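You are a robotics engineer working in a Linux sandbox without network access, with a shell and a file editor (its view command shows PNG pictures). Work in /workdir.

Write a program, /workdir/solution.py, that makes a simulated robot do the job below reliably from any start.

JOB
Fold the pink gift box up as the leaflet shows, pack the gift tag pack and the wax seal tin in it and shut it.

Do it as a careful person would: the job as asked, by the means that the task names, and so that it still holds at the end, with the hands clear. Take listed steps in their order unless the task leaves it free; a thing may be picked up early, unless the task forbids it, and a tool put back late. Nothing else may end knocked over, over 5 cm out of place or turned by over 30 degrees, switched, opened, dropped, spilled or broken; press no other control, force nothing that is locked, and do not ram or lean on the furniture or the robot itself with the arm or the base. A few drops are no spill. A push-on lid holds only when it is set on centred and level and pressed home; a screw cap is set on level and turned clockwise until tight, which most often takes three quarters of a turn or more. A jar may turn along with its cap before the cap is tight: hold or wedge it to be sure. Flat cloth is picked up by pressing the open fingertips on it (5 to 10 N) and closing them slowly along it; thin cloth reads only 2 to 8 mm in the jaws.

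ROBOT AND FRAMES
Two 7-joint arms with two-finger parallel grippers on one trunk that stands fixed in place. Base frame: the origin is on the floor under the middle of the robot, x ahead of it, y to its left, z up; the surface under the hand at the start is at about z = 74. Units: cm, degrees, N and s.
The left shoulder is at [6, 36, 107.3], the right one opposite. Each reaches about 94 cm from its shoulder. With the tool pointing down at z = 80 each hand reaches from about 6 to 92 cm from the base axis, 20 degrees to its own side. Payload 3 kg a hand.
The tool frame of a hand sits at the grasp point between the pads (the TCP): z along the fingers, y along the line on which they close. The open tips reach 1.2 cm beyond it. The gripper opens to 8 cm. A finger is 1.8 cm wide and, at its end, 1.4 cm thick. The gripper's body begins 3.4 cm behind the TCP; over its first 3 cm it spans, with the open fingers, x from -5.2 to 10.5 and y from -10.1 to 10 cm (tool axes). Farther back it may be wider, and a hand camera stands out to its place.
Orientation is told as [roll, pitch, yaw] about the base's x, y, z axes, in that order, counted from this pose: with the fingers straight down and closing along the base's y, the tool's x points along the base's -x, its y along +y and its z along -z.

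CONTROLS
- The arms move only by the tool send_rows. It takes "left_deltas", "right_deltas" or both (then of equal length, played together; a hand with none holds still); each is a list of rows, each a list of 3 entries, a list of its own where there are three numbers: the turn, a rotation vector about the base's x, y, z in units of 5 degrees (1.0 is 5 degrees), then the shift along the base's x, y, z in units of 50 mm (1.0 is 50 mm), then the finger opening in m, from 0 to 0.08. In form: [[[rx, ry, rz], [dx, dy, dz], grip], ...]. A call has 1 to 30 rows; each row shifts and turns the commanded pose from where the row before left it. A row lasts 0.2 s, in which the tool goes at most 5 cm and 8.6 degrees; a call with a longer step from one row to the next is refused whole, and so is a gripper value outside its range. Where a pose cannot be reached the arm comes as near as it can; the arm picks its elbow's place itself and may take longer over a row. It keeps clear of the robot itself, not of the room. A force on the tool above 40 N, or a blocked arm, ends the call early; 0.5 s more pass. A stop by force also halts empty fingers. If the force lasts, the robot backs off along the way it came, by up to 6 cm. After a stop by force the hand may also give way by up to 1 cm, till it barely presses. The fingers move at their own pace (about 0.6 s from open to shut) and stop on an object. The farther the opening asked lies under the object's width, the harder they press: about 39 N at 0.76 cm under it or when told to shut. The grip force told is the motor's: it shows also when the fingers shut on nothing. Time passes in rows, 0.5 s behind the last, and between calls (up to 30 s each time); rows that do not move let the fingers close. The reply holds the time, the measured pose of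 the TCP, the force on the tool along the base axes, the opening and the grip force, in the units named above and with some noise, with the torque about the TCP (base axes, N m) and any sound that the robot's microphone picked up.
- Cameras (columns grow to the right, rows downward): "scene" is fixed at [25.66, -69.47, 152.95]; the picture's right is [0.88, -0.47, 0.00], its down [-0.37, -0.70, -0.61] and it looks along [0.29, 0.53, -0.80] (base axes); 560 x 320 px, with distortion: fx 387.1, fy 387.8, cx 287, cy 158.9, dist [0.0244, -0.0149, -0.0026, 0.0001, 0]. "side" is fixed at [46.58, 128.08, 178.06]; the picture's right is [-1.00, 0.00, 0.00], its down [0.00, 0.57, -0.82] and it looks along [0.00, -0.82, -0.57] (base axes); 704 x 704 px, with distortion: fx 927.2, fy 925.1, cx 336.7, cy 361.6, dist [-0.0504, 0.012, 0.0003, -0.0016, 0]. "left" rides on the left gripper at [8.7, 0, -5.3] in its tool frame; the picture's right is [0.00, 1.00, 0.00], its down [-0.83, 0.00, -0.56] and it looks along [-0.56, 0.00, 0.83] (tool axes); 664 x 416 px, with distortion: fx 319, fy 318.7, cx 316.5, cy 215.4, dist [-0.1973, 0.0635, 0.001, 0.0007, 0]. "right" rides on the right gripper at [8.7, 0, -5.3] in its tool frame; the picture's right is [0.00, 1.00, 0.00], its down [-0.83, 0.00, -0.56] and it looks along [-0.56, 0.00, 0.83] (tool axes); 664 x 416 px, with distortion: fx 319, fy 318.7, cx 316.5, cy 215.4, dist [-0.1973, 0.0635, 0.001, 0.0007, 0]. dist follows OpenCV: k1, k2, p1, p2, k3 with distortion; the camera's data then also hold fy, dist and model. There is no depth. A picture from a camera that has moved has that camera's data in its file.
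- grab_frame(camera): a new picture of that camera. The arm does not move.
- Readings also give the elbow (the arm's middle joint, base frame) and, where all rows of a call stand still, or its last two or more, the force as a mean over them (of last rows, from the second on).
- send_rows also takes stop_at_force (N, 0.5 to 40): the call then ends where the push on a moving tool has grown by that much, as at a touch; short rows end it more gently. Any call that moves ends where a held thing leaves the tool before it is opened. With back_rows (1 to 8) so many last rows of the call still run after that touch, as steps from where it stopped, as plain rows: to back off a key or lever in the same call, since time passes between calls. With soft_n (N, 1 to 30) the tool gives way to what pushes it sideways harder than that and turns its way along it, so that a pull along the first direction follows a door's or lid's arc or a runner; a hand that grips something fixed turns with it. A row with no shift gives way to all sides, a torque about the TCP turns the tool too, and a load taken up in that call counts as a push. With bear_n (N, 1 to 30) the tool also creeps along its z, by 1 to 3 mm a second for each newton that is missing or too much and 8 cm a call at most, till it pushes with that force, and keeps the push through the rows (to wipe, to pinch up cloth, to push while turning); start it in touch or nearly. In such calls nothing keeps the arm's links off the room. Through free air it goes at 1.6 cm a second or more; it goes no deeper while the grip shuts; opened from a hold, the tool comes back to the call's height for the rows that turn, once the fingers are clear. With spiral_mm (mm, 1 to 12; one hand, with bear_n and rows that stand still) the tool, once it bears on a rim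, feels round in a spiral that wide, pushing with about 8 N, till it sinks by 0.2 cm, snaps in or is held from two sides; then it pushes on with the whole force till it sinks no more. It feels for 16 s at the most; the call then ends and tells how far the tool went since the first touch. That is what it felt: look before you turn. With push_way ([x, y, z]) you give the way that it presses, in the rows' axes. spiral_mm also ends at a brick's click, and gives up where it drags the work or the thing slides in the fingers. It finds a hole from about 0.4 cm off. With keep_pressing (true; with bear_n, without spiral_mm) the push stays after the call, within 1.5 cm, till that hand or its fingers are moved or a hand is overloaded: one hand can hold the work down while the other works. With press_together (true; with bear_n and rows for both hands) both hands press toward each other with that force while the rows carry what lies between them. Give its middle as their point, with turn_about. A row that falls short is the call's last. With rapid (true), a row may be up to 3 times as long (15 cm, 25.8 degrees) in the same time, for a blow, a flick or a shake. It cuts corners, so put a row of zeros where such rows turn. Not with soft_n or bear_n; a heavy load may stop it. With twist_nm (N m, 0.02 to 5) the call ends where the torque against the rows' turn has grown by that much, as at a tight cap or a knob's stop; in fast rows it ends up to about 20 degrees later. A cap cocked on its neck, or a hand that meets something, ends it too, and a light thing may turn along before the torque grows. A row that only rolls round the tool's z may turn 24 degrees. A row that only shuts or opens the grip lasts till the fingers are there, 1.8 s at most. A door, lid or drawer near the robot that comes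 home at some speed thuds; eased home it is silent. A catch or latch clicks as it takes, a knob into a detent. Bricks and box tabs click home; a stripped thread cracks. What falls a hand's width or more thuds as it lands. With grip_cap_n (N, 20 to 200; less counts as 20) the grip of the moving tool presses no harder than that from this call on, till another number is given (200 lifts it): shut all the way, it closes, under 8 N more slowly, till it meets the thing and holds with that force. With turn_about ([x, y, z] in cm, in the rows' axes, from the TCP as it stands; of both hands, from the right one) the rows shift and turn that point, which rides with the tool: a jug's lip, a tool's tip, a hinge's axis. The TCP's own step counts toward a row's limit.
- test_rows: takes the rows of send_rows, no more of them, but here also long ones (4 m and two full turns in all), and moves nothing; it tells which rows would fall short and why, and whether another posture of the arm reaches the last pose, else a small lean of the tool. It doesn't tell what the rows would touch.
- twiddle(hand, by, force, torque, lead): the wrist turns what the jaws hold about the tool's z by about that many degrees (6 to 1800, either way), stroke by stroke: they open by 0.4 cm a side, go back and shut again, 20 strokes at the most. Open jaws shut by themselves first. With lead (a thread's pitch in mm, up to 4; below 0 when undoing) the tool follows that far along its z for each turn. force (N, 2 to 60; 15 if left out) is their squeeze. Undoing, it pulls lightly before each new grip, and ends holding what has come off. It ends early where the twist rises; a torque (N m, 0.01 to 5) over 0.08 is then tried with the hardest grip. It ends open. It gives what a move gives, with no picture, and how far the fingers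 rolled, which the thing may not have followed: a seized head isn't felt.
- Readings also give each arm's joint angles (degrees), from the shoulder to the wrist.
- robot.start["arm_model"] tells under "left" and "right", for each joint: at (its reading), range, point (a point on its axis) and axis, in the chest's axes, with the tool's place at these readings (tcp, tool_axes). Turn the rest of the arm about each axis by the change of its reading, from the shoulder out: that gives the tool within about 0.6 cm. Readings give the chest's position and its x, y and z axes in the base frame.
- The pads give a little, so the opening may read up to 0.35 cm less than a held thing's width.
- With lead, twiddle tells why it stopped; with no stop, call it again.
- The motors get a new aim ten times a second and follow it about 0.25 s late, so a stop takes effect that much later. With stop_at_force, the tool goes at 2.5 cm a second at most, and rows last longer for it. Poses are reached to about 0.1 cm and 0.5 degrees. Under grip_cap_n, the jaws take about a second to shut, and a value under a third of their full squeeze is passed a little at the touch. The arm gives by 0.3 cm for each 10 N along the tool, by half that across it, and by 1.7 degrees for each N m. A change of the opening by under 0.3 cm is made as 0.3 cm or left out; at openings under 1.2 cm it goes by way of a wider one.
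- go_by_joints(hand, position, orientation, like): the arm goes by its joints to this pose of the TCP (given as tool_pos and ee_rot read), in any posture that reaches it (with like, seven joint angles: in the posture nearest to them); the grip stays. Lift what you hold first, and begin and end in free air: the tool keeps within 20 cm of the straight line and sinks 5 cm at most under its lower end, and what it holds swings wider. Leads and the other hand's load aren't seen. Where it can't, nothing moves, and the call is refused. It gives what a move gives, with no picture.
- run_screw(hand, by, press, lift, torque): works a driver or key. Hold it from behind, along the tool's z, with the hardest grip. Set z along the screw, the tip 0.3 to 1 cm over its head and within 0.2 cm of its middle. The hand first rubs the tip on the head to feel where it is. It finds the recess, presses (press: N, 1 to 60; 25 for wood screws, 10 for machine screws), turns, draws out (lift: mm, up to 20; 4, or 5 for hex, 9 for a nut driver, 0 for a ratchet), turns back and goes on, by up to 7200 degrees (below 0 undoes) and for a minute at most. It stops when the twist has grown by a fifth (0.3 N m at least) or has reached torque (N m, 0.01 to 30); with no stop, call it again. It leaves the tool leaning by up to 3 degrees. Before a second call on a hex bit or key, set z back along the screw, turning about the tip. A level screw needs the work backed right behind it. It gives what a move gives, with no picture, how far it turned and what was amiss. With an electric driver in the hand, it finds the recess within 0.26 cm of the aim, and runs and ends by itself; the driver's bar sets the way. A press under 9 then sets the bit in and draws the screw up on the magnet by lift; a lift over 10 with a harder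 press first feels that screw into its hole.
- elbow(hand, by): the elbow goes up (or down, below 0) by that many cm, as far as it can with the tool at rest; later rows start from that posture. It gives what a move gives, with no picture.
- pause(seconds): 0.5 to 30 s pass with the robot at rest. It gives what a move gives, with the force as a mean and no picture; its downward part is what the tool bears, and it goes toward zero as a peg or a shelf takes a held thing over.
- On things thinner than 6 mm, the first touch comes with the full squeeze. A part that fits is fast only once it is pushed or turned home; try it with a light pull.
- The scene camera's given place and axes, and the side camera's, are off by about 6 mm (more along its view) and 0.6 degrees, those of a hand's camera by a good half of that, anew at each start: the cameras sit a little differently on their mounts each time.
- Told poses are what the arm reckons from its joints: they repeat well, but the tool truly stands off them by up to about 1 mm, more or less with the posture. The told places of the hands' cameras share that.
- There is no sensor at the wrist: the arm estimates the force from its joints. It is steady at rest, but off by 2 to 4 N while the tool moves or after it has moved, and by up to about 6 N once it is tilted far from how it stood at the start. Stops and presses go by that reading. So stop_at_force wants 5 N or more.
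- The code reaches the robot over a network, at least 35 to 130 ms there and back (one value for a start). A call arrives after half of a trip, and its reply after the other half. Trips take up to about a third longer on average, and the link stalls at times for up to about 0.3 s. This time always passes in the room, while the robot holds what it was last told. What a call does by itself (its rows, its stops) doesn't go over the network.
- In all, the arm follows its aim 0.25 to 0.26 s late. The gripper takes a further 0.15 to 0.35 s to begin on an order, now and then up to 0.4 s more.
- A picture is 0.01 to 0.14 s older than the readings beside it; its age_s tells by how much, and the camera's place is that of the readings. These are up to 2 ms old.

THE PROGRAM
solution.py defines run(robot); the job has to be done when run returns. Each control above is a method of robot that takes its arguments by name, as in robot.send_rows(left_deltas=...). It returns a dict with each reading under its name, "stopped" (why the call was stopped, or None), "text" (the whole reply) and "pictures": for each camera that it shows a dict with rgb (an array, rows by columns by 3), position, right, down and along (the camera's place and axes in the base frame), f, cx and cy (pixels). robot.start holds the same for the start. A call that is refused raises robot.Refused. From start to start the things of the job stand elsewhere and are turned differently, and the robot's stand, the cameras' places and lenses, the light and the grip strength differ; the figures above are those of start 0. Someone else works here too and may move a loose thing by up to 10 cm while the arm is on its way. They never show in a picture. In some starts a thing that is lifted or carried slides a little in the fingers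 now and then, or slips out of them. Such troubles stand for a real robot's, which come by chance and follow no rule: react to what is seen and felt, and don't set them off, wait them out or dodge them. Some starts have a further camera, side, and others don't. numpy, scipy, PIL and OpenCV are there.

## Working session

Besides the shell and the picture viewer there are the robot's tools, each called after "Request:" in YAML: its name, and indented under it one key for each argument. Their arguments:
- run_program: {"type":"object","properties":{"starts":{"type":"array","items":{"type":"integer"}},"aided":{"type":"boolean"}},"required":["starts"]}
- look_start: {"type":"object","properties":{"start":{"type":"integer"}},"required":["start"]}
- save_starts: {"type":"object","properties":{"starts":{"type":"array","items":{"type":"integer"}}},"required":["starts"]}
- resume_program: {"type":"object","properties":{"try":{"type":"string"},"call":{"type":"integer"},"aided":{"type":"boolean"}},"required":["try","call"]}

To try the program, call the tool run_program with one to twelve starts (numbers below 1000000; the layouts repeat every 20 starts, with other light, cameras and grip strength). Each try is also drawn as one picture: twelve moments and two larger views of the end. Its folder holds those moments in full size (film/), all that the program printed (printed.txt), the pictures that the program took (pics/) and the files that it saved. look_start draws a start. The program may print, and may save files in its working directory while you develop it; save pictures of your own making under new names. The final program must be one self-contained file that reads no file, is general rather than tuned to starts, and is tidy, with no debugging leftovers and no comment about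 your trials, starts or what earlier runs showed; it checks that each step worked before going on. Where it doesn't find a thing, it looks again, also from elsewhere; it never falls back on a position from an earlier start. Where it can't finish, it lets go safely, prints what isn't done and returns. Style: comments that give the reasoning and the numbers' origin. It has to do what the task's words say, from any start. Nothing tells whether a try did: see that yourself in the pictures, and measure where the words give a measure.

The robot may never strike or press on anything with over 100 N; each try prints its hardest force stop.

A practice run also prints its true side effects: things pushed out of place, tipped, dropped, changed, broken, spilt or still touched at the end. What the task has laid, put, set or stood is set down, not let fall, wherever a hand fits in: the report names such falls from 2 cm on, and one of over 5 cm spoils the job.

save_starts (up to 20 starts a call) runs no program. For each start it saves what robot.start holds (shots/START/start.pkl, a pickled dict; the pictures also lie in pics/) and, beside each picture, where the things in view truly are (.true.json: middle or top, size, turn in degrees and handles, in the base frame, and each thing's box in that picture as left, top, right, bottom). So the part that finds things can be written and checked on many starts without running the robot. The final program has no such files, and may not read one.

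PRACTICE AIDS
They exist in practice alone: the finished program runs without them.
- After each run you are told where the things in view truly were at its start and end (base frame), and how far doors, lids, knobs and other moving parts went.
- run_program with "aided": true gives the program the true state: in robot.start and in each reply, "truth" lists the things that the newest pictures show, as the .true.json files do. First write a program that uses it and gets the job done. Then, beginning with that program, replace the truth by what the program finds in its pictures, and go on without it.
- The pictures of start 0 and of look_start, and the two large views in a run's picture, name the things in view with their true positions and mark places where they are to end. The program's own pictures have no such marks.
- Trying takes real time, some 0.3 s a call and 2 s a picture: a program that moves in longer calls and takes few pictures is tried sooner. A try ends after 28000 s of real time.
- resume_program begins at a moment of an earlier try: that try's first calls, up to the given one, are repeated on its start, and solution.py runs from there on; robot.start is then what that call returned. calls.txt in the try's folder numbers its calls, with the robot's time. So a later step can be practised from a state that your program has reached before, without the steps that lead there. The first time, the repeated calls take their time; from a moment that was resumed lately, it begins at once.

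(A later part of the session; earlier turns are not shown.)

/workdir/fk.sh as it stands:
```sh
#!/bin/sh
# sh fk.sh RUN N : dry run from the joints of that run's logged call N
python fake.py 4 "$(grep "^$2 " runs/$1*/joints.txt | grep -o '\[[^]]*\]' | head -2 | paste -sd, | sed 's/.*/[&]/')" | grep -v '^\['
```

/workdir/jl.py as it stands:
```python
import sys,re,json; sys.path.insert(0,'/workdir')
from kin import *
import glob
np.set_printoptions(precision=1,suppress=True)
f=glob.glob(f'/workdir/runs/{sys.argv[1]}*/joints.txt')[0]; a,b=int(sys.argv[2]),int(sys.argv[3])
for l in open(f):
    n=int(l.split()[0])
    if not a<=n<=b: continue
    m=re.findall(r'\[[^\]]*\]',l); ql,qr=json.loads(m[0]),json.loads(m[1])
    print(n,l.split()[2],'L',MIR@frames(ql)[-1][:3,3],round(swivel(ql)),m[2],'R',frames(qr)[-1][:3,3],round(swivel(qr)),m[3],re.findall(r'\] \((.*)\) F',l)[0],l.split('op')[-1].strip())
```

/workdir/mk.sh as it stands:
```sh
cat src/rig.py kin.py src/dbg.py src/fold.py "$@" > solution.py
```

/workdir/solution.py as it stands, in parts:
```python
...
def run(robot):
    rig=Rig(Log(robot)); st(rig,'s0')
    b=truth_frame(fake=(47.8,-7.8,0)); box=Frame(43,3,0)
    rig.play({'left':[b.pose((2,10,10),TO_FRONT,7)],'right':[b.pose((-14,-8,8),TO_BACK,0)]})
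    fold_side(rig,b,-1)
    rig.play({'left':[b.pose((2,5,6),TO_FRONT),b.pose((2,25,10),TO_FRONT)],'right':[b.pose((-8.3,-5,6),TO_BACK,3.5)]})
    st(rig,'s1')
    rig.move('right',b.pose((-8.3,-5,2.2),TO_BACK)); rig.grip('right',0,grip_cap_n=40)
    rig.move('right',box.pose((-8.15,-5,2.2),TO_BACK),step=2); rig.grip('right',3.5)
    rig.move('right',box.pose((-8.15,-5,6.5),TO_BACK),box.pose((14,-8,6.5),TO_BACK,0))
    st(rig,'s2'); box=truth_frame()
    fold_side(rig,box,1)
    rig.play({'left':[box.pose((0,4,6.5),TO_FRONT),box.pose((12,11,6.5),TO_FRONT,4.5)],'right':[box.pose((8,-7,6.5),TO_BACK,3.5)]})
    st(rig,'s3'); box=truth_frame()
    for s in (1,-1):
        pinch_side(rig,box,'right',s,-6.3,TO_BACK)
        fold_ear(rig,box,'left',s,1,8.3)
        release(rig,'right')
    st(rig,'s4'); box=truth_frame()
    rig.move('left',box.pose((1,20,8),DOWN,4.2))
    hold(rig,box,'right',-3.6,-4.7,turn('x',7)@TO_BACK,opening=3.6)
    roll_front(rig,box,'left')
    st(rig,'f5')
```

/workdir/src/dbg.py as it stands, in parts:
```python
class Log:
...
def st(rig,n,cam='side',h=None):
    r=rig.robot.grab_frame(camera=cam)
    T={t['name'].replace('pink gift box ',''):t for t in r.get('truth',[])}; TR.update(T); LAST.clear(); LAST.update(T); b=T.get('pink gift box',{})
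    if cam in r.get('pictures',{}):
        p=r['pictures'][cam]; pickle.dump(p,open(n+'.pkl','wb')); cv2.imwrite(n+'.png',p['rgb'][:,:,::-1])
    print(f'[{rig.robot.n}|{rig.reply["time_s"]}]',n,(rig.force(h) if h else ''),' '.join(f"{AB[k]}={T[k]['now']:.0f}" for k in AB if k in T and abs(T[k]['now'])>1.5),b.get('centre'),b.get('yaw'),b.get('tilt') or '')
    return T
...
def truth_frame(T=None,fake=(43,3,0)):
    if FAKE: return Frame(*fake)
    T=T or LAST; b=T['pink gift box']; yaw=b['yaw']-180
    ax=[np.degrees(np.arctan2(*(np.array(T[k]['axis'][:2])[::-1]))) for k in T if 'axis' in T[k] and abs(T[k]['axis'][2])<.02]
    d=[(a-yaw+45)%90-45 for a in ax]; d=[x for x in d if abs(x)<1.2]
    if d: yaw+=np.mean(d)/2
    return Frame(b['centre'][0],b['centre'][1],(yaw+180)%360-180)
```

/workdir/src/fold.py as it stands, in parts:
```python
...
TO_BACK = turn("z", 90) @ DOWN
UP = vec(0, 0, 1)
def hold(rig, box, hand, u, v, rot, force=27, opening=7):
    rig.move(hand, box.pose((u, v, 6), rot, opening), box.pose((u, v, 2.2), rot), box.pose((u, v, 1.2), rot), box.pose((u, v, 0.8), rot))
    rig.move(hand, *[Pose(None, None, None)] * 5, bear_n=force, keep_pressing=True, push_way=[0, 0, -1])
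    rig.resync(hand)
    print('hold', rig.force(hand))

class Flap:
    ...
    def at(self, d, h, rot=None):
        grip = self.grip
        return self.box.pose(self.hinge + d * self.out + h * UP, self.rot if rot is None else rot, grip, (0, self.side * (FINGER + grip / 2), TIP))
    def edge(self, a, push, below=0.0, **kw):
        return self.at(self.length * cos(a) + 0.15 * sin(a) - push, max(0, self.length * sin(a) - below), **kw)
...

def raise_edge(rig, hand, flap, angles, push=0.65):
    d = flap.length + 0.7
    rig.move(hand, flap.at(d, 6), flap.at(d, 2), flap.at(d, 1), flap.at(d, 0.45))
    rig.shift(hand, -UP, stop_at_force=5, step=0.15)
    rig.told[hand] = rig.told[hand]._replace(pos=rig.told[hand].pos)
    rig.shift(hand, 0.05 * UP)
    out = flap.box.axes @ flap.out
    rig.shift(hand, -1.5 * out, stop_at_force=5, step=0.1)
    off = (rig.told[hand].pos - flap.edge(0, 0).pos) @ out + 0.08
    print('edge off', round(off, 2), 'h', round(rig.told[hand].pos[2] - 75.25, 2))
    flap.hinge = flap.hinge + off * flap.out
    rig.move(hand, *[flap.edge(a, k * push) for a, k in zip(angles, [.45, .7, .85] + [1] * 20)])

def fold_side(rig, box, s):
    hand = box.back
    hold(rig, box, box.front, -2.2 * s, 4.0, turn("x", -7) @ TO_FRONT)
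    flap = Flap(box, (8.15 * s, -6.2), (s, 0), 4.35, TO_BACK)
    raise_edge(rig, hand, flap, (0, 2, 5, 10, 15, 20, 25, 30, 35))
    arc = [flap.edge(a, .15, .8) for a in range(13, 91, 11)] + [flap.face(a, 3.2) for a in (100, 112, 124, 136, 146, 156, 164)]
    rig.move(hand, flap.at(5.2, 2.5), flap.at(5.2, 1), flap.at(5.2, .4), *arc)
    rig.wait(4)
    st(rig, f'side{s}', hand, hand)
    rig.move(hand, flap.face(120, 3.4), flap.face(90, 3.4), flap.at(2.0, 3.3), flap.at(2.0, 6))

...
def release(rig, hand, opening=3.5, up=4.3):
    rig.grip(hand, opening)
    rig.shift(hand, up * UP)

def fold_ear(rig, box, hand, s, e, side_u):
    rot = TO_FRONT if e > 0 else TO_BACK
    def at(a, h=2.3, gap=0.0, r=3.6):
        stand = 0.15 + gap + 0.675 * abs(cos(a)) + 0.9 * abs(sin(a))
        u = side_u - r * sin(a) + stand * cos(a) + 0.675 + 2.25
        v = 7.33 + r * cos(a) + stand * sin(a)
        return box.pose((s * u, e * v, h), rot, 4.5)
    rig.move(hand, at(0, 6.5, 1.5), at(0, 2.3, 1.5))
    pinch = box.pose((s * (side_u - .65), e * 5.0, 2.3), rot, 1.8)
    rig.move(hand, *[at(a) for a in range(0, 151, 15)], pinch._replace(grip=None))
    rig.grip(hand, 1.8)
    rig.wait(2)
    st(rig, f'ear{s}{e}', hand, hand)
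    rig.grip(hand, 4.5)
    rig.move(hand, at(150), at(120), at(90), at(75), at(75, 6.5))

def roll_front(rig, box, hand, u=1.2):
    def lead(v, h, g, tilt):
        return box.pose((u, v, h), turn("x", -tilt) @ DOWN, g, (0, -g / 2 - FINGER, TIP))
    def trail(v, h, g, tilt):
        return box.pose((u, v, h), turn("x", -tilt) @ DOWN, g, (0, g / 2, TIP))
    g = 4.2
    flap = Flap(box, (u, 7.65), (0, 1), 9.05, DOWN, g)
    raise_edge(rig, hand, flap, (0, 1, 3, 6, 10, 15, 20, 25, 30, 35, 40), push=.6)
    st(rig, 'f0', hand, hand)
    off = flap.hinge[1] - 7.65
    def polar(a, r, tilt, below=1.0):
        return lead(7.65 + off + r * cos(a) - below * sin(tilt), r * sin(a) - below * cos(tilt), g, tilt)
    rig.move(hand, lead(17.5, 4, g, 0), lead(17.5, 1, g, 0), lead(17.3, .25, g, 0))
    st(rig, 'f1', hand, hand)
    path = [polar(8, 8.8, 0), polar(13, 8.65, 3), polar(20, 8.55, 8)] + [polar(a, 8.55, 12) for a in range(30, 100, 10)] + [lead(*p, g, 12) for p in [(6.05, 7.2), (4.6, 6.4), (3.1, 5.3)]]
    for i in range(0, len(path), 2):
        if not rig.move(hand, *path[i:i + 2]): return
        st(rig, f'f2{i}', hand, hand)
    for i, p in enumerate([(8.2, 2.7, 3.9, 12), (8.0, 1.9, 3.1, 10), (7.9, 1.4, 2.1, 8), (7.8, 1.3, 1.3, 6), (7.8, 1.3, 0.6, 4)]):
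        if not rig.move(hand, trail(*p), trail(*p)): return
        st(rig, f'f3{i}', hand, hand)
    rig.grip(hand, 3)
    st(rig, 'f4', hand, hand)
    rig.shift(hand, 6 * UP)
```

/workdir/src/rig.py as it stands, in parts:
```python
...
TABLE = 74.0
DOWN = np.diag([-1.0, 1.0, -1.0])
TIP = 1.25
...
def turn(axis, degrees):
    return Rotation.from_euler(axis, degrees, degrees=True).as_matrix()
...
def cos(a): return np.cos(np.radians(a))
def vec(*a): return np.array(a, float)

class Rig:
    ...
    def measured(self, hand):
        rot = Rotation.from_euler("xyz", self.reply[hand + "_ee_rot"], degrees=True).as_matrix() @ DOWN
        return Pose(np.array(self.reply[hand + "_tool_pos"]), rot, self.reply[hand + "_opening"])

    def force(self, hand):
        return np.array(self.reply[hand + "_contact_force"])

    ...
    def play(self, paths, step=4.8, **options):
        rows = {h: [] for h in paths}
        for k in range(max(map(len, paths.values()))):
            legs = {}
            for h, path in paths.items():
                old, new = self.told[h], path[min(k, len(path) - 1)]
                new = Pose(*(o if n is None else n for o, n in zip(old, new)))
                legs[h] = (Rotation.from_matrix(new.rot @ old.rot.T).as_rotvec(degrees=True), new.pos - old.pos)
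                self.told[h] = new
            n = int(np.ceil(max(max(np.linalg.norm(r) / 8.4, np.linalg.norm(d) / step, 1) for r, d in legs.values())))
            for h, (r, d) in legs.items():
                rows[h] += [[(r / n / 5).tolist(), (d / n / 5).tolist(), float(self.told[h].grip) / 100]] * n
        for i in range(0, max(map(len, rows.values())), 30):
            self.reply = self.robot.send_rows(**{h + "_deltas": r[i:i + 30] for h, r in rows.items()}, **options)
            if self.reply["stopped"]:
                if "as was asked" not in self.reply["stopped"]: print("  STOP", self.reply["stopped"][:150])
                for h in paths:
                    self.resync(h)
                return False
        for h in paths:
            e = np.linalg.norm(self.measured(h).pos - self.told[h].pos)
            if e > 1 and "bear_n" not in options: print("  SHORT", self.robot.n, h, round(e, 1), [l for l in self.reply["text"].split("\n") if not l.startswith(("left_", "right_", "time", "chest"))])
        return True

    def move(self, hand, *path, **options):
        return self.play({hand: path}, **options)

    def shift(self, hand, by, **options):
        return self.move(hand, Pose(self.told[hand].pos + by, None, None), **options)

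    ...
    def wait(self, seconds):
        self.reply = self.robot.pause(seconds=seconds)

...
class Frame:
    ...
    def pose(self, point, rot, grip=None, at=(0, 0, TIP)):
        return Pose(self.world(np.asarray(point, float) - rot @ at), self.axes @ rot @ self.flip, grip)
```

```bash
cd /workdir && head -12 runs/028_start4/printed.txt | cut -c1-220; python jl.py 028 1 12; python jl.py 018 14 22
```

```text
[1|29.2] s0   [47.8, -7.8, 74.1] -180.0 
hold [-5.8  7.7 26.8]
  STOP stopped in row 1 (right hand): the force on the tool passed its limit at 40 N (the readings are from after the stop); the commanded pose is now the me
edge off -0.69 h -0.01
[12|55.5] side-1 [-1.2  0.8  0.9]  [49.1, -7.8, 74.1] -180.0 
[15|59.0] s1   [49.1, -7.8, 74.1] -180.0 
[21|65.9] s2   [49.1, -7.8, 74.1] -180.0 
  SHORT 22 left 6.4 ['left hand out of reach, approached as far as the arm can: row 5 (row 5: the arm would meet the other arm; short by 1.9 cm and 1.0 degrees)', "left joints allow a turn about the tool's z of: [200.0, 
hold [ 0.7 31.6 18.2]
edge off -0.73 h 0.01
[31|88.6] side1 [ 0.6 -0.7  0.2]  [48.0, -7.9, 74.2] -180.0 
  SHORT 33 left 2.4 ["left joints allow a turn about the tool's z of: [180.0, -200.0]", "right joints allow a turn about the tool's z of: [210.0, -180.0]", 'stops so far: 1, the hardest at 40 N']
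2 32.4 L [49.8  2.3 85.3] 42 [0.8, -1.5, -1.4] R [ 33.9 -16.   83.3] 22 [1.0, -1.4, -0.7] 11.8, (8, 6), (8, 15) 7.0 0.0
3 34.7 L [50.  -3.6 76. ] 46 [0.9, 0.8, 0.0] R [ 33.8 -15.9  83.3] 22 [-0.2, -0.9, 0.2] 8.6, (8, 13), (8, 14) 7.0 0.0
4 36.3 L [50.  -3.7 75.5] 46 [-5.8, 7.7, 26.8] R [ 33.8 -15.9  83.3] 22 [-0.1, -1.1, 0.3] 8.8, (8, 13), (8, 14) 6.97 0.0
5 37.8 L [50.1 -3.7 75.6] 46 [-6.1, 8.1, 27.7] R [ 33.3 -14.1  75.7] 26 [0.7, -1.6, 1.6] 6.0, (8, 6), (8, 0) 6.97 0.0
6 39.5 L [50.  -3.7 75.6] 46 [-3.0, 4.9, 23.1] R [ 33.3 -14.1  75.3] 26 [-1.2, -1.0, 1.2] 6.0, (8, 6), (8, 0) 6.97 0.0
7 40.6 L [50.1 -3.6 75.6] 45 [-0.8, 0.6, -0.3] R [ 33.2 -14.1  75.2] 26 [1.2, -1.0, -0.5] 6.1, (8, 6), (8, 0) 7.0 0.0
8 44.2 L [50.1 -3.7 75.6] 45 [-0.7, 0.6, -0.8] R [ 34.8 -14.2  75.2] 27 [0.2, -1.9, -1.3] 5.6, (8, 6), (8, 14) 7.0 0.0
9 46.7 L [50.1 -3.7 75.6] 45 [-0.7, 0.8, -0.9] R [ 36.1 -14.1  77.7] 25 [-0.2, -0.4, -1.7] 4.9, (8, 6), (8, 14) 7.0 0.0
10 50.9 L [50.1 -3.7 75.6] 45 [-1.2, -0.1, -0.4] R [ 42.  -14.1  76.4] 28 [-1.3, 0.5, 1.1] 2.6, (8, 6), (8, 14) 7.0 0.0
11 55.5 L [50.1 -3.7 75.6] 45 [-1.2, -0.3, -0.4] R [ 42.  -14.1  76.4] 28 [-1.2, 0.8, 0.9] 2.6, (8, 6), (8, 14) 7.0 0.0
14 29.2 L [55.  38.  83.5] 32 [0.6, -0.7, -1.5] R [ 48. -20.  90.] 32 [0.2, -0.7, -0.3] 44.1, (8, 13), (8, 14) 7.5 0.0
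15 32.2 L [49.9  2.3 85.2] 41 [-0.1, -1.7, -1.6] R [ 33.7 -15.8  83.3] 22 [0.1, 0.0, -1.3] 11.8, (8, 14), (8, 7) 7.0 0.0
16 34.5 L [50.1 -3.6 76. ] 46 [0.2, 0.4, -0.1] R [ 33.7 -15.8  83.3] 22 [0.1, 0.6, -1.7] 8.8, (8, 13), (8, 14) 7.0 0.0
17 36.1 L [50.1 -3.6 75.6] 46 [-3.9, 6.6, 26.5] R [ 33.7 -15.8  83.3] 22 [0.2, 0.7, -1.4] 8.9, (8, 13), (8, 14) 7.0 0.0
18 37.5 L [50.1 -3.6 75.6] 46 [-4.3, 6.2, 26.7] R [ 33.2 -14.   75.7] 26 [0.1, -0.9, 0.4] 6.1, (8, 6), (8, 0) 7.0 0.0
19 39.3 L [50.1 -3.6 75.6] 46 [-3.6, 5.9, 26.4] R [ 33.1 -14.   75.2] 26 [-1.2, -1.2, -0.5] 6.1, (8, 6), (8, 0) 7.0 0.0
20 40.1 L [50.1 -3.6 75.6] 46 [-3.7, 6.0, 26.4] R [ 33.2 -14.1  75.2] 26 [-1.3, -1.2, -0.1] 6.2, (8, 6), (8, 0) 7.0 0.0
21 43.2 L [50.1 -3.6 75.6] 46 [-3.3, 5.6, 26.1] R [ 34.1 -14.1  75.3] 26 [-1.9, -0.9, 1.0] 6.1, (8, 6), (8, 14) 7.0 0.0
22 45.6 L [50.3 -3.6 75.6] 46 [0.5, 3.2, 26.8] R [ 35.  -14.1  77.6] 25 [-11.1, -5.7, -1.6] 5.6, (8, 6), (8, 14) 7.0 0.0
```

```bash
cd /workdir && cp src/e1.py src/e_full.py && cat > src/e1.py <<'E'
def run(robot):
    rig=Rig(Log(robot))
    f=lambda: print([l for l in rig.reply['text'].split('\n') if not any(k in l for k in('joint','elbow','chest','ee_rot','grasp'))])
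    f()
    rig.shift('right', -UP, stop_at_force=5, step=0.15); f()
    rig.shift('right', .05*UP); f()
    rig.wait(1); f()
E
sh mk.sh src/e1.py; sed -n 17,22p runs/028_start4/calls.txt
```

```text
17 34.7 s send_rows
18 36.3 s send_rows
19 37.8 s send_rows
20 39.5 s send_rows
21 40.6 s send_rows
22 44.2 s send_rows
```

Request:
resume_program:
  try: "028_start4"
  call: 19

```text
start 4: the program ran to its end; ended at 42 s after 3 calls; force stops 1, the hardest at 40 N; side effects: gift box is still touched; picture: runs/029_start4/film.png
truly, at the start (base frame, cm): pink gift box middle [47.8, -7.8, 74.1], turned -180.0 degrees; gift tag pack middle [37.2, 15.1, 74.8], turned -24.0 degrees; pink gift box inside top [47.8, -8.0, 74.3], turned -180.0 degrees; wax seal tin middle [51.5, 15.2, 74.8], turned -75.0 degrees; pink gift box back wall middle [47.8, -17.6, 74.1], turned to -0.0 degrees (shut 90.0, open 0.0); pink gift box lid middle [47.9, -26.9, 74.1], turned to 0.0 degrees (shut 90.0, open 0.0); pink gift box left back ear middle [58.1, -17.5, 74.1], turned to 0.0 degrees (shut 90.0, open 0.0); pink gift box left lid wing middle [57.2, -27.1, 74.1], turned to 0.0 degrees (shut 90.0, open 0.0); pink gift box right back ear middle [37.5, -17.6, 74.1], turned to 0.0 degrees (shut 90.0, open 0.0); pink gift box right lid wing middle [38.6, -27.3, 74.1], turned to 0.0 degrees (shut 90.0, open 0.0); pink gift box lid flap middle [48.0, -35.8, 74.1], turned to 0.0 degrees (shut 90.0, open 0.0); pink gift box left side middle [58.1, -7.7, 74.1], turned to 0.0 degrees (shut 90.0, open 0.0); pink gift box right side middle [37.4, -7.9, 74.1], turned to 0.0 degrees (shut 90.0, open 0.0); pink gift box front wall middle [47.7, 2.0, 74.1], turned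 to -0.0 degrees (shut 90.0, open 0.0); pink gift box left front ear middle [58.0, 2.3, 74.1], turned to -0.0 degrees (shut 90.0, open 0.0); pink gift box wall top middle [47.7, 4.5, 74.1], turned to -0.0 degrees (shut 90.0, open 0.0)
truly, at the end (base frame, cm): pink gift box middle [47.8, -7.8, 74.1], turned -180.0 degrees; gift tag pack middle [44.0, 40.0, 74.8], turned 90.0 degrees; pink gift box inside top [47.8, -8.0, 74.3], turned -180.0 degrees; wax seal tin middle [55.0, 38.0, 74.8], turned -75.0 degrees; pink gift box right back ear middle [37.6, -17.6, 74.2], turned to 0.0 degrees (shut 90.0, open 0.0); pink gift box front wall middle [47.8, 2.0, 74.2], turned to 0.0 degrees (shut 90.0, open 0.0); pink gift box right side middle [37.5, -7.9, 74.2], turned to 0.0 degrees (shut 90.0, open 0.0); pink gift box wall top middle [47.7, 4.5, 74.2], turned to -0.0 degrees (shut 90.0, open 0.0); pink gift box left side middle [58.1, -7.7, 74.2], turned to 0.0 degrees (shut 90.0, open 0.0); pink gift box left front ear middle [58.0, 2.3, 74.2], turned to 0.0 degrees (shut 90.0, open 0.0); pink gift box inner wall middle [47.7, 7.0, 74.2], turned to -0.0 degrees (shut 90.0, open 0.0); pink gift box right front ear middle [37.5, 2.2, 74.2], turned to 0.0 degrees (shut 90.0, open 0.0); pink gift box back wall middle [47.9, -17.6, 74.1], turned to 0.0 degrees (shut 90.0, open 0.0); pink gift box right lid wing middle [38.6, -27.3, 74.1], turned to -0.0 degrees (shut 90.0, open 0.0); pink gift box left back ear middle [58.2, -17.5, 74.2], turned to 0.0 degrees (shut 90.0, open 0.0); pink gift box lid middle [48.0, -26.9, 74.1], turned to -0.0 degrees (shut 90.0, open 0.0)
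truly, parts that move: pink gift box back wall turns from 90 (shut) to 0 (open) degrees: -0 at the start, -0 to -0 on the way, 0 at the end; pink gift box lid turns from 90 (shut) to 0 (open) degrees: 0 at the start, 0 to 0 on the way, -0 at the end; pink gift box left back ear turns from 90 (shut) to 0 (open) degrees: 0 at the start, 0 to 0 on the way, 0 at the end; pink gift box left lid wing turns from 90 (shut) to 0 (open) degrees: 0 at the start, 0 to 0 on the way, 0 at the end; pink gift box right back ear turns from 90 (shut) to 0 (open) degrees: 0 at the start, 0 to 0 on the way, 0 at the end; pink gift box right lid wing turns from 90 (shut) to 0 (open) degrees: 0 at the start, 0 to 0 on the way, -0 at the end; pink gift box lid flap turns from 90 (shut) to 0 (open) degrees: 0 at the start, 0 to 0 on the way, 0 at the end; pink gift box left side turns from 90 (shut) to 0 (open) degrees: 0 at the start, 0 to 0 on the way, 0 at the end
['time_s: 37.8', 'left_tool_pos: [50.01, -3.63, 75.57]', 'left_contact_force: [-6.1, 8.1, 27.7]', 'left_still pressing with: 27', 'left_moment: [0.07, 0.04, -0.06]', 'left_opening: 6.97', 'right_tool_pos: [33.22, -14.08, 75.73]', 'right_contact_force: [0.7, -1.6, 1.6]', 'right_moment: [0.2, 0.07, 0.06]', 'right_opening: 0.0']
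['time_s: 39.5', 'left_tool_pos: [50.02, -3.64, 75.57]', 'left_contact_force: [-3.0, 4.9, 23.1]', 'left_still pressing with: 27', 'left_moment: [0.04, -0.01, -0.1]', 'left_opening: 6.97', 'right_tool_pos: [33.22, -14.1, 75.3]', 'right_contact_force: [-1.2, -1.0, 1.2]', 'right_moment: [0.05, -0.08, -0.08]', 'right_opening: 0.0', "stopped in row 6 (right hand): the force on the tool changed by as much as was asked; the commanded pose now lies on the row's line, as far along as the tool got"]
  STOP stopped in row 1 (right hand): the force on the tool passed its limit at 40 N (the readings are from after the stop); the commanded pose is now the me
['time_s: 40.6', 'left_tool_pos: [50.12, -3.63, 75.61]', 'left_contact_force: [-0.8, 0.6, -0.3]', 'left_moment: [-0.05, 0.1, 0.07]', 'left_opening: 7.0', 'right_tool_pos: [33.25, -14.11, 75.23]', 'right_contact_force: [1.2, -1.0, -0.5]', 'right_moment: [0.11, 0.13, -0.08]', 'right_opening: 0.0', 'stops so far: 1, the hardest at 40 N', 'stopped in row 1 (right hand): the force on the tool passed its limit at 40 N (the readings are from after the stop); the commanded pose is now the measured one']
['time_s: 42.2', 'left_tool_pos: [50.12, -3.65, 75.61]', 'left_contact_force: [-0.7, 0.7, -0.7]', 'left_mean force: [-0.85, 0.87, -0.62]', 'left_moment: [-0.04, 0.09, 0.09]', 'left_opening: 7.0', 'right_tool_pos: [33.25, -14.12, 75.23]', 'right_contact_force: [1.2, -1.2, -0.8]', 'right_mean force: [1.18, -1.14, -0.64]', 'right_moment: [0.12, 0.12, -0.08]', 'right_opening: 0.0', 'stops so far: 1, the hardest at 40 N']
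```

```bash
cd /workdir && cat > src/e1.py <<'E'
def run(robot):
    rig=Rig(Log(robot))
    f=lambda n: print(n, rig.reply['time_s'], rig.force('left'), rig.measured('left').pos, rig.force('right'), rig.measured('right').pos)
    f('start')
    z=rig.told['left'].pos[2]
    for d in (75.3,75.1,74.9,74.75):
        rig.shift('left',(d-rig.told['left'].pos[2])*UP,step=.3); f(d)
    rig.wait(2); f('wait'); rig.wait(5); f('wait')
    rig.shift('right',-7.5*UP); f('down')
    for i in range(3):
        rig.shift('right', -UP, stop_at_force=5, step=0.15); f('touch')
        rig.shift('right', .05*UP); f('up')
        rig.shift('right', vec(1.5,0,0), stop_at_force=5, step=0.1); f('edge')
        rig.shift('right', vec(-.7,0,.5)); f('off')
E
sh mk.sh src/e1.py
```

```text
(no output)
```

Request:
resume_program:
  try: "028_start4"
  call: 17

```text
start 4: the program ran to its end; ended at 69 s after 19 calls; force stops 1, the hardest at 40 N; side effects: gift box is still touched; picture: runs/030_start4/film.png
truly, at the start (base frame, cm): pink gift box middle [47.8, -7.8, 74.1], turned -180.0 degrees; gift tag pack middle [37.2, 15.1, 74.8], turned -24.0 degrees; pink gift box inside top [47.8, -8.0, 74.3], turned -180.0 degrees; wax seal tin middle [51.5, 15.2, 74.8], turned -75.0 degrees; pink gift box back wall middle [47.8, -17.6, 74.1], turned to -0.0 degrees (shut 90.0, open 0.0); pink gift box lid middle [47.9, -26.9, 74.1], turned to 0.0 degrees (shut 90.0, open 0.0); pink gift box left back ear middle [58.1, -17.5, 74.1], turned to 0.0 degrees (shut 90.0, open 0.0); pink gift box left lid wing middle [57.2, -27.1, 74.1], turned to 0.0 degrees (shut 90.0, open 0.0); pink gift box right back ear middle [37.5, -17.6, 74.1], turned to 0.0 degrees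 (shut 90.0, open 0.0); pink gift box right lid wing middle [38.6, -27.3, 74.1], turned to 0.0 degrees (shut 90.0, open 0.0); pink gift box lid flap middle [48.0, -35.8, 74.1], turned to 0.0 degrees (shut 90.0, open 0.0); pink gift box left side middle [58.1, -7.7, 74.1], turned to 0.0 degrees (shut 90.0, open 0.0); pink gift box right side middle [37.4, -7.9, 74.1], turned to 0.0 degrees (shut 90.0, open 0.0); pink gift box front wall middle [47.7, 2.0, 74.1], turned to -0.0 degrees (shut 90.0, open 0.0); pink gift box left front ear middle [58.0, 2.3, 74.1], turned to -0.0 degrees (shut 90.0, open 0.0); pink gift box wall top middle [47.7, 4.5, 74.1], turned to -0.0 degrees (shut 90.0, open 0.0)
truly, at the end (base frame, cm): pink gift box middle [50.5, -7.5, 74.2], turned -177.0 degrees; gift tag pack middle [44.0, 40.0, 74.8], turned 90.0 degrees; pink gift box inside top [50.5, -7.7, 74.3], turned -177.0 degrees; wax seal tin middle [55.0, 38.0, 74.8], turned -75.0 degrees; pink gift box right back ear middle [40.7, -17.7, 74.2], turned to 0.0 degrees (shut 90.0, open 0.0); pink gift box front wall middle [50.1, 2.3, 74.2], turned to 0.0 degrees (shut 90.0, open 0.0); pink gift box wall top middle [50.0, 4.8, 74.2], turned to -0.0 degrees (shut 90.0, open 0.0); pink gift box right side middle [40.2, -8.0, 74.1], turned to -0.0 degrees (shut 90.0, open 0.0); pink gift box inner wall middle [49.9, 7.2, 74.2], turned to -0.0 degrees (shut 90.0, open 0.0); pink gift box left side middle [60.8, -7.1, 74.2], turned to 0.0 degrees (shut 90.0, open 0.0); pink gift box right front ear middle [39.8, 2.0, 74.2], turned to 0.0 degrees (shut 90.0, open 0.0); pink gift box left front ear middle [60.4, 2.9, 74.2], turned to 0.0 degrees (shut 90.0, open 0.0); pink gift box right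 lid wing middle [42.1, -27.3, 74.2], turned to 0.0 degrees (shut 90.0, open 0.0); pink gift box back wall middle [51.0, -17.4, 74.2], turned to -0.0 degrees (shut 90.0, open 0.0); pink gift box left back ear middle [61.2, -16.8, 74.2], turned to 0.0 degrees (shut 90.0, open 0.0); pink gift box lid middle [51.4, -26.7, 74.2], turned to 0.0 degrees (shut 90.0, open 0.0)
truly, parts that move: pink gift box back wall turns from 90 (shut) to 0 (open) degrees: -0 at the start, -0 to -0 on the way, -0 at the end; pink gift box lid turns from 90 (shut) to 0 (open) degrees: 0 at the start, 0 to 0 on the way, 0 at the end; pink gift box left back ear turns from 90 (shut) to 0 (open) degrees: 0 at the start, 0 to 0 on the way, 0 at the end; pink gift box left lid wing turns from 90 (shut) to 0 (open) degrees: 0 at the start, 0 to 0 on the way, 0 at the end; pink gift box right back ear turns from 90 (shut) to 0 (open) degrees: 0 at the start, 0 to 0 on the way, 0 at the end; pink gift box right lid wing turns from 90 (shut) to 0 (open) degrees: 0 at the start, 0 to 0 on the way, 0 at the end; pink gift box lid flap turns from 90 (shut) to 0 (open) degrees: 0 at the start, 0 to 0 on the way, 0 at the end; pink gift box left side turns from 90 (shut) to 0 (open) degrees: 0 at the start, 0 to 0 on the way, 0 at the end
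start 34.7 [0.9 0.8 0. ] [49.96 -3.61 76.06] [-0.2 -0.9  0.2] [ 33.82 -15.89  83.29]
75.3 35.9 [-1.7  2.8  7.7] [50.02 -3.64 75.61] [ 0.1 -1.2  0.2] [ 33.8  -15.89  83.3 ]
75.1 36.7 [-2.1  3.3  9.8] [50.03 -3.64 75.6 ] [ 0.  -0.8  0.1] [ 33.8  -15.89  83.3 ]
74.9 37.5 [-3.   4.5 14.4] [50.03 -3.64 75.59] [ 0.1 -1.2  0.2] [ 33.79 -15.89  83.3 ]
74.75 38.3 [-4.   5.2 19.4] [50.03 -3.65 75.58] [ 0.  -1.   0.1] [ 33.79 -15.88  83.3 ]
wait 40.9 [-4.   5.2 19.1] [50.04 -3.66 75.58] [-0.1 -1.   0.1] [ 33.79 -15.88  83.3 ]
wait 46.5 [-3.5  4.7 18.9] [50.05 -3.67 75.58] [-0.2 -1.   0.2] [ 33.79 -15.89  83.3 ]
down 47.6 [-3.8  4.  19.1] [50.06 -3.68 75.58] [-0.4 -1.2  0.9] [ 33.79 -15.84  75.73]
touch 49.3 [0.8 1.5 1.8] [50.06 -3.65 75.62] [-1.6 -1.4  3.2] [ 33.84 -15.98  75.22]
up 50.2 [1.4 1.4 0.9] [50.06 -3.66 75.62] [-1.5 -0.8  0.6] [ 33.93 -15.89  75.23]
edge 53.8 [1.4 0.8 0.9] [50.06 -3.67 75.62] [-1.5 -0.3 -0.9] [ 35.32 -15.93  75.28]
off 54.6 [1.5 0.5 0.1] [50.05 -3.67 75.62] [ 1.7  1.8 -2.6] [ 34.65 -15.98  75.76]
  STOP stopped in row 6 (right hand): the force on the tool passed its limit at 40 N (the readings are from after the stop); the commanded pose is now the me
touch 56.4 [ 0.9  0.8 -0.4] [50.06 -3.66 75.63] [ 1.6  0.8 -1. ] [ 34.7  -15.98  75.24]
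up 57.2 [0.9 0.7 0.2] [50.06 -3.66 75.62] [ 1.3  0.6 -0.4] [ 34.66 -15.97  75.23]
edge 60.8 [1.  0.7 0. ] [50.06 -3.67 75.62] [-1.  -0.8  0. ] [ 36.14 -15.9   75.26]
off 61.6 [ 0.8  0.4 -0.2] [50.06 -3.67 75.62] [ 0.2 -0.3 -0.3] [ 35.44 -15.96  75.73]
touch 63.4 [ 0.8  0.7 -0.1] [50.06 -3.67 75.62] [-0.9 -0.5  0.9] [ 35.48 -15.95  75.25]
up 64.2 [ 1.   0.7 -0.5] [50.06 -3.67 75.62] [-1.  -0.3  0.9] [ 35.48 -15.95  75.25]
edge 67.8 [ 1.   0.7 -0.3] [50.06 -3.67 75.62] [-1.3 -0.3 -1.2] [ 36.95 -15.91  75.24]
off 68.7 [ 1.1  0.6 -0.6] [50.06 -3.66 75.62] [ 0.8 -1.1 -2.4] [ 36.27 -15.99  75.78]
```

```bash
cd /workdir && python - <<'E'
s=open('src/fold.py').read()
i=s.index("def raise_edge"); j=s.index("def fold_side")
s=s[:i]+'''def settle(rig, hand, pose, **options):
    rig.move(hand, pose, **options)
    miss = pose.pos - rig.measured(hand).pos
    if abs(miss[2]) > 0.04:
        rig.shift(hand, miss[2] * UP)

def raise_edge(rig, hand, flap, angles, push=0.65):
    on, d = flap.length - 1.8, flap.length + 0.7
    rig.move(hand, flap.at(on, 6), flap.at(on, 2), flap.at(on, 1), flap.at(on, 0.6), flap.at(on, 0.4), flap.at(on, 0.25), flap.at(on, 0.1), flap.at(on, -0.05))
    low = rig.measured(hand).pos[2] - TABLE - TIP - 0.27
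    rig.move(hand, flap.at(on, 0.8), flap.at(d, 0.8), flap.at(d, low + .3), flap.at(d, low + .15))
    settle(rig, hand, flap.at(d, low))
    out = flap.box.axes @ flap.out
    rig.shift(hand, -1.5 * out, stop_at_force=5, step=0.15)
    off = (rig.told[hand].pos - flap.edge(0, 0).pos) @ out + 0.08
    print('edge off', round(off, 2), 'low', round(low, 2), 'h', round(rig.told[hand].pos[2] - 75.25, 2))
    flap.hinge = flap.hinge + off * flap.out + low * UP
    rig.move(hand, *[flap.edge(a, k * push) for a, k in zip(angles, [.45, .7, .85] + [1] * 20)])

'''+s[j:]
open('src/fold.py','w').write(s)
s=open('src/rig.py').read()
s=s.replace('''print("  STOP", self.reply["stopped"][:150])''','''raise RuntimeError("STOP " + self.reply["stopped"][:110])''')
s=s.replace('''[l for l in self.reply["text"].split("\\n") if not l.startswith(("left_", "right_", "time", "chest"))])''','''[l[:130] for l in self.reply["text"].split("\\n") if "reach" in l])''')
open('src/rig.py','w').write(s)
s=open('src/dbg.py').read()
s+='''
def run(robot):
    rig=Rig(Log(robot))
    try: go(rig)
    except RuntimeError as e: print(e); st(rig,'end')
'''
open('src/dbg.py','w').write(s)
E
sed -i 's/^def run(robot):/def go(rig):/; s/rig=Rig(Log(robot)); //' src/e_full.py; sh mk.sh src/e_full.py; sh fk.sh 018 14 | tail -1
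```

```text
time 111.20000000000036
```

Request:
resume_program:
  try: "018_start4"
  call: 14
  aided: true

```text
start 4: the program ran to its end; ended at 66 s after 24 calls; force stops 1, the hardest at 40 N; side effects: none; picture: runs/031_start4/film.png
truly, at the start (base frame, cm): pink gift box middle [47.8, -7.8, 74.1], turned -180.0 degrees; gift tag pack middle [37.2, 15.1, 74.8], turned -24.0 degrees; pink gift box inside top [47.8, -8.0, 74.3], turned -180.0 degrees; wax seal tin middle [51.5, 15.2, 74.8], turned -75.0 degrees; pink gift box back wall middle [47.8, -17.6, 74.1], turned to -0.0 degrees (shut 90.0, open 0.0); pink gift box lid middle [47.9, -26.9, 74.1], turned to 0.0 degrees (shut 90.0, open 0.0); pink gift box left back ear middle [58.1, -17.5, 74.1], turned to 0.0 degrees (shut 90.0, open 0.0); pink gift box left lid wing middle [57.2, -27.1, 74.1], turned to 0.0 degrees (shut 90.0, open 0.0); pink gift box right back ear middle [37.5, -17.6, 74.1], turned to 0.0 degrees (shut 90.0, open 0.0); pink gift box right lid wing middle [38.6, -27.3, 74.1], turned to 0.0 degrees (shut 90.0, open 0.0); pink gift box lid flap middle [48.0, -35.8, 74.1], turned to 0.0 degrees (shut 90.0, open 0.0); pink gift box left side middle [58.1, -7.7, 74.1], turned to 0.0 degrees (shut 90.0, open 0.0); pink gift box right side middle [37.4, -7.9, 74.1], turned to 0.0 degrees (shut 90.0, open 0.0); pink gift box front wall middle [47.7, 2.0, 74.1], turned to -0.0 degrees (shut 90.0, open 0.0); pink gift box left front ear middle [58.0, 2.3, 74.1], turned to -0.0 degrees (shut 90.0, open 0.0); pink gift box wall top middle [47.7, 4.5, 74.1], turned to -0.0 degrees (shut 90.0, open 0.0)
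truly, at the end (base frame, cm): pink gift box middle [47.8, -7.8, 74.2], turned -180.0 degrees; gift tag pack middle [44.0, 40.0, 74.8], turned 90.0 degrees; pink gift box inside top [47.8, -7.9, 74.3], turned -180.0 degrees; wax seal tin middle [55.0, 38.0, 74.8], turned -75.0 degrees; pink gift box front wall middle [47.7, 2.1, 74.2], turned to 0.0 degrees (shut 90.0, open 0.0); pink gift box left side middle [58.1, -7.7, 74.2], turned to 0.1 degrees (shut 90.0, open 0.0); pink gift box wall top middle [47.7, 4.6, 74.2], turned to -0.0 degrees (shut 90.0, open 0.0); pink gift box inner wall middle [47.6, 7.0, 74.2], turned to -0.0 degrees (shut 90.0, open 0.0); pink gift box right front ear middle [37.4, 2.2, 74.2], turned to 0.1 degrees (shut 90.0, open 0.0); pink gift box left front ear middle [58.0, 2.4, 74.2], turned to 0.0 degrees (shut 90.0, open 0.0); pink gift box right side middle [37.4, -7.8, 74.2], turned to 0.0 degrees (shut 90.0, open 0.0); pink gift box left back ear middle [58.1, -17.4, 74.2], turned to 0.0 degrees (shut 90.0, open 0.0); pink gift box back wall middle [47.8, -17.6, 74.2], turned to -0.0 degrees (shut 90.0, open 0.0); pink gift box right back ear middle [37.5, -17.6, 74.2], turned to 0.2 degrees (shut 90.0, open 0.0); iron type holder middle [69.0, 9.0, 75.0], turned -90.0 degrees; pink gift box left lid wing middle [57.2, -27.1, 74.2], turned to 0.0 degrees (shut 90.0, open 0.0)
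truly, parts that move: pink gift box back wall turns from 90 (shut) to 0 (open) degrees: -0 at the start, -0 to -0 on the way, -0 at the end; pink gift box lid turns from 90 (shut) to 0 (open) degrees: 0 at the start, 0 to 0 on the way, 0 at the end; pink gift box left back ear turns from 90 (shut) to 0 (open) degrees: 0 at the start, 0 to 0 on the way, 0 at the end; pink gift box left lid wing turns from 90 (shut) to 0 (open) degrees: 0 at the start, 0 to 0 on the way, 0 at the end; pink gift box right back ear turns from 90 (shut) to 0 (open) degrees: 0 at the start, 0 to 0.2 on the way, 0.2 at the end; pink gift box right lid wing turns from 90 (shut) to 0 (open) degrees: 0 at the start, 0 to 0 on the way, -0 at the end; pink gift box lid flap turns from 90 (shut) to 0 (open) degrees: 0 at the start, 0 to 0 on the way, 0 at the end; pink gift box left side turns from 90 (shut) to 0 (open) degrees: 0 at the start, 0 to 0.1 on the way, 0.1 at the end
[1|29.2] s0   [47.8, -7.8, 74.1] -180.0 
hold [-4.4  8.2 27.2]
edge off 0.52 low -0.0 h 0.02
[12|51.8] side-1 [ 0.6 -0.6 -0.5]  [47.8, -7.8, 74.1] -180.0 
  SHORT 14 left 1.2 []
[15|55.3] s1   [47.8, -7.8, 74.2] -180.0 
[21|62.2] s2   [47.8, -7.8, 74.2] -180.0 
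  SHORT 22 left 5.2 ['left hand out of reach, approached as far as the arm can: row 5 (row 5: the arm would meet the other arm; short by 1.5 cm and 0.0 ']
STOP stopped in row 5 (left hand): the force on the tool passed its limit at 40 N (the readings are from after the 
[24|65.8] end   [47.8, -7.8, 74.2] -180.0
```

```bash
cd /workdir && python - <<'E'
s=open('src/fold.py').read()
s=s.replace('''    rig.shift(hand, -1.5 * out, stop_at_force=5, step=0.15)
''','''    for _ in range(4):
        before = rig.measured(hand).pos
        rig.shift(hand, -1.5 * out, stop_at_force=7, step=0.1)
        print('  touch', round((before - rig.measured(hand).pos) @ out, 2), rig.force(hand))
        if (before - rig.measured(hand).pos) @ out < 0.15: break
''')
open('src/fold.py','w').write(s)
s=open('src/e_full.py').read()
s=s.replace("    rig.play({'left':[b.pose((2,5,6)","    if LAST.get('right side',{'now':99})['now']<60: return\n    rig.play({'left':[b.pose((2,5,6)")
open('src/e_full.py','w').write(s)
E
sh mk.sh src/e_full.py
```

```text
(no output)
```

Request:
resume_program:
  try: "018_start4"
  call: 14
  aided: true

```text
start 4: the program ran to its end; ended at 114 s after 51 calls; force stops 1, the hardest at 40 N; side effects: gift box right side is still touched; gift box right front ear is still touched; picture: runs/032_start4/film.png
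truly, at the start (base frame, cm): pink gift box middle [47.8, -7.8, 74.1], turned -180.0 degrees; gift tag pack middle [37.2, 15.1, 74.8], turned -24.0 degrees; pink gift box inside top [47.8, -8.0, 74.3], turned -180.0 degrees; wax seal tin middle [51.5, 15.2, 74.8], turned -75.0 degrees; pink gift box back wall middle [47.8, -17.6, 74.1], turned to -0.0 degrees (shut 90.0, open 0.0); pink gift box lid middle [47.9, -26.9, 74.1], turned to 0.0 degrees (shut 90.0, open 0.0); pink gift box left back ear middle [58.1, -17.5, 74.1], turned to 0.0 degrees (shut 90.0, open 0.0); pink gift box left lid wing middle [57.2, -27.1, 74.1], turned to 0.0 degrees (shut 90.0, open 0.0); pink gift box right back ear middle [37.5, -17.6, 74.1], turned to 0.0 degrees (shut 90.0, open 0.0); pink gift box right lid wing middle [38.6, -27.3, 74.1], turned to 0.0 degrees (shut 90.0, open 0.0); pink gift box lid flap middle [48.0, -35.8, 74.1], turned to 0.0 degrees (shut 90.0, open 0.0); pink gift box left side middle [58.1, -7.7, 74.1], turned to 0.0 degrees (shut 90.0, open 0.0); pink gift box right side middle [37.4, -7.9, 74.1], turned to 0.0 degrees (shut 90.0, open 0.0); pink gift box front wall middle [47.7, 2.0, 74.1], turned to -0.0 degrees (shut 90.0, open 0.0); pink gift box left front ear middle [58.0, 2.3, 74.1], turned to -0.0 degrees (shut 90.0, open 0.0); pink gift box wall top middle [47.7, 4.5, 74.1], turned to -0.0 degrees (shut 90.0, open 0.0)
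truly, at the end (base frame, cm): pink gift box middle [43.1, 2.9, 74.2], turned 179.0 degrees; gift tag pack middle [44.0, 40.0, 74.8], turned 90.0 degrees; pink gift box inside top [43.0, 2.7, 74.3], turned 179.0 degrees; wax seal tin middle [55.0, 38.0, 74.8], turned -75.0 degrees; pink gift box right back ear middle [33.5, -6.4, 76.3], turned to -26.3 degrees (shut 90.0, open 0.0); pink gift box right front ear middle [33.6, 12.8, 76.2], turned to -29.1 degrees (shut 90.0, open 0.0); pink gift box right side middle [34.7, 3.1, 76.3], turned to 85.3 degrees (shut 90.0, open 0.0); pink gift box back wall middle [42.9, -6.9, 74.2], turned to -0.3 degrees (shut 90.0, open 0.0); pink gift box right lid wing middle [33.4, -16.3, 74.2], turned to 0.1 degrees (shut 90.0, open 0.0); pink gift box front wall middle [43.2, 12.7, 74.2], turned to 0.9 degrees (shut 90.0, open 0.0); pink gift box wall top middle [43.3, 15.2, 74.2], turned to -0.0 degrees (shut 90.0, open 0.0); pink gift box inner wall middle [43.3, 17.7, 74.2], turned to -0.0 degrees (shut 90.0, open 0.0); pink gift box lid middle [42.7, -16.2, 74.2], turned to -0.0 degrees (shut 90.0, open 0.0); pink gift box left back ear middle [52.0, -6.9, 76.3], turned to -18.5 degrees (shut 90.0, open 0.0); pink gift box left side middle [51.4, 2.8, 76.4], turned to 85.6 degrees (shut 90.0, open 0.0); pink gift box left front ear middle [48.8, 10.2, 76.5], turned to 89.3 degrees (shut 90.0, open 0.0)
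truly, parts that move: pink gift box back wall turns from 90 (shut) to 0 (open) degrees: -0 at the start, -0.4 to 0.2 on the way, -0.3 at the end; pink gift box lid turns from 90 (shut) to 0 (open) degrees: 0 at the start, 0 to 0.1 on the way, -0 at the end; pink gift box left back ear turns from 90 (shut) to 0 (open) degrees: 0 at the start, -45.4 to 0.1 on the way, -18.5 at the end; pink gift box left lid wing turns from 90 (shut) to 0 (open) degrees: 0 at the start, 0 to 0 on the way, 0 at the end; pink gift box right back ear turns from 90 (shut) to 0 (open) degrees: 0 at the start, -56.2 to 0.1 on the way, -26.3 at the end; pink gift box right lid wing turns from 90 (shut) to 0 (open) degrees: 0 at the start, 0 to 0.1 on the way, 0.1 at the end; pink gift box lid flap turns from 90 (shut) to 0 (open) degrees: 0 at the start, 0 to 0 on the way, 0 at the end; pink gift box left side turns from 90 (shut) to 0 (open) degrees: 0 at the start, 0 to 151.1 on the way, 85.6 at the end
[1|29.2] s0   [47.8, -7.8, 74.1] -180.0 
hold [-4.4  8.2 27.2]
  touch 0.83 [ 0.8 -0.6 -0.7]
  touch 0.03 [ 1.8 -0.2 -0.9]
edge off 0.0 low -0.0 h 0.01
[13|55.0] side-1 [-2.   0.3 11.2] Rs=154 Rfe=-56 Rbe=-56 [48.0, -7.9, 74.1] -179.0 
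  SHORT 15 left 1.2 []
[16|58.5] s1  Rs=88 Rfe=-26 Rbe=-26 [47.9, -7.8, 74.1] -179.0 
[22|65.6] s2  Rs=88 Rfe=-26 [43.0, 2.9, 74.2] -180.0 
hold [-0.7  2.4 26.5]
  touch 0.79 [ 4.9 -0.3 -1.1]
  touch 0.05 [ 5.3 -0.7 -0.8]
edge off -0.06 low -0.02 h 0.04
[33|89.3] side1 [ 2.5 -2.7 14. ] Ls=151 Rs=84 Lfe=-45 Rfe=-26 Lbe=-45 Rbe=-26 [42.9, 2.8, 74.1] 179.0 
[36|92.5] s3  Ls=86 Rs=84 Lfe=-18 Lbe=-18 Rbe=-26 [43.0, 2.9, 74.1] 179.0 
[43|103.0] ear11 [ 2.6 -0.4 -1. ] Ls=86 Rs=84 Lfe=157 Rfe=-26 Lbe=-18 Rbe=-26 [43.0, 2.9, 74.2] 179.0 
STOP stopped in row 6 (left hand): the force on the tool passed its limit at 40 N (the readings are from after the 
[51|113.6] end  Ls=86 Rs=85 Lfe=89 Rfe=-29 Lbe=-18 Rbe=-26 [43.1, 2.9, 74.2] 179.0
```

```bash
cd /workdir && python jl.py 032 44 51 | cut -c1-120; python - <<'E'
s=open('src/fold.py').read()
s=s.replace("rig.move(hand, at(0, 6.5, 1.5), at(0, 2.3, 1.5))","rig.move(hand, at(-35, 6.5, 1.0), at(-35, 2.3, 1.0))").replace("for a in range(0, 151, 15)], pinch","for a in range(-30, 151, 15)], pinch")
s=s.replace("stand * cos(a) + 0.675","stand * cos(a) + 0.675")
s=s.replace("[(6.05, 7.2), (4.6, 6.4), (3.1, 5.3)]","[(6.05, 7.2), (4.7, 6.4), (3.7, 5.3)]")
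s=s.replace("[(8.2, 2.7, 3.9, 12), (8.0, 1.9, 3.1, 10)","[(8.6, 3.4, 3.9, 12), (8.4, 2.7, 3.7, 12), (8.1, 1.9, 3.1, 10)")
open('src/fold.py','w').write(s)
E
cat > src/e1.py <<'E'
def go(rig):
    st(rig,'s3'); box=truth_frame()
    fold_ear(rig,box,'left',-1,1,8.3)
    release(rig,'right')
    st(rig,'s4'); box=truth_frame()
    rig.move('left',box.pose((1,20,8),DOWN,4.2))
    hold(rig,box,'right',-3.6,-4.7,turn('x',7)@TO_BACK,opening=3.6)
    roll_front(rig,box,'left')
    st(rig,'f5')
E
sh mk.sh src/e1.py; sed -n 60,64p runs/032_start4/calls.txt
```

```text
44 104.4 L [50.8  8.  76.6] 40 [1.5, 0.2, -1.0] R [51.2 -3.4 77.3] 38 [-0.1, -0.3, -0.3] -0.4, (8, 14), (8, 14) 4.48 0.2
45 106.1 L [51.3 12.3 80.8] 38 [0.9, -1.3, -0.2] R [51.2 -3.4 77.3] 38 [-0.2, -0.1, -0.4] 3.9, (8, 14), (8, 15) 4.48 0.2
46 107.3 L [51.3 12.3 80.8] 38 [1.0, -1.3, 0.0] R [51.2 -3.4 77.3] 38 [-0.2, -0.2, -0.4] 3.9, (8, 14), (8, 15) 4.48 3.47
47 108.3 L [51.3 12.3 80.8] 38 [1.0, -1.2, -0.3] R [51.4 -3.4 81.6] 38 [-2.6, -1.0, -0.6] 3.8, (8, 14), (8, 14) 4.48 3.4
48 110.1 L [51.3 12.3 80.8] 38 [2.3, -0.2, 0.1] R [34.5 -3.1 77.4] 28 [0.9, 0.0, 0.1] 10.3, (8, 14), (8, 7) 4.48 3.47
49 111.3 L [51.3 12.3 80.8] 38 [2.1, -0.6, -0.2] R [34.5 -3.2 77.3] 28 [0.7, 0.2, -0.3] 10.3, (8, 14), (8, 7) 4.48 0.25
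50 113.6 L [29.7 14.  79.2] 33 [-1.2, 1.5, 7.1] R [34.4 -3.2 77.3] 28 [0.1, 1.3, 0.6] 6.2, (8, 14), (8, 15) 4.45 0.25
60 107.3 s send_rows
61 108.3 s send_rows
62 110.1 s send_rows
63 111.3 s send_rows
64 113.6 s send_rows
```

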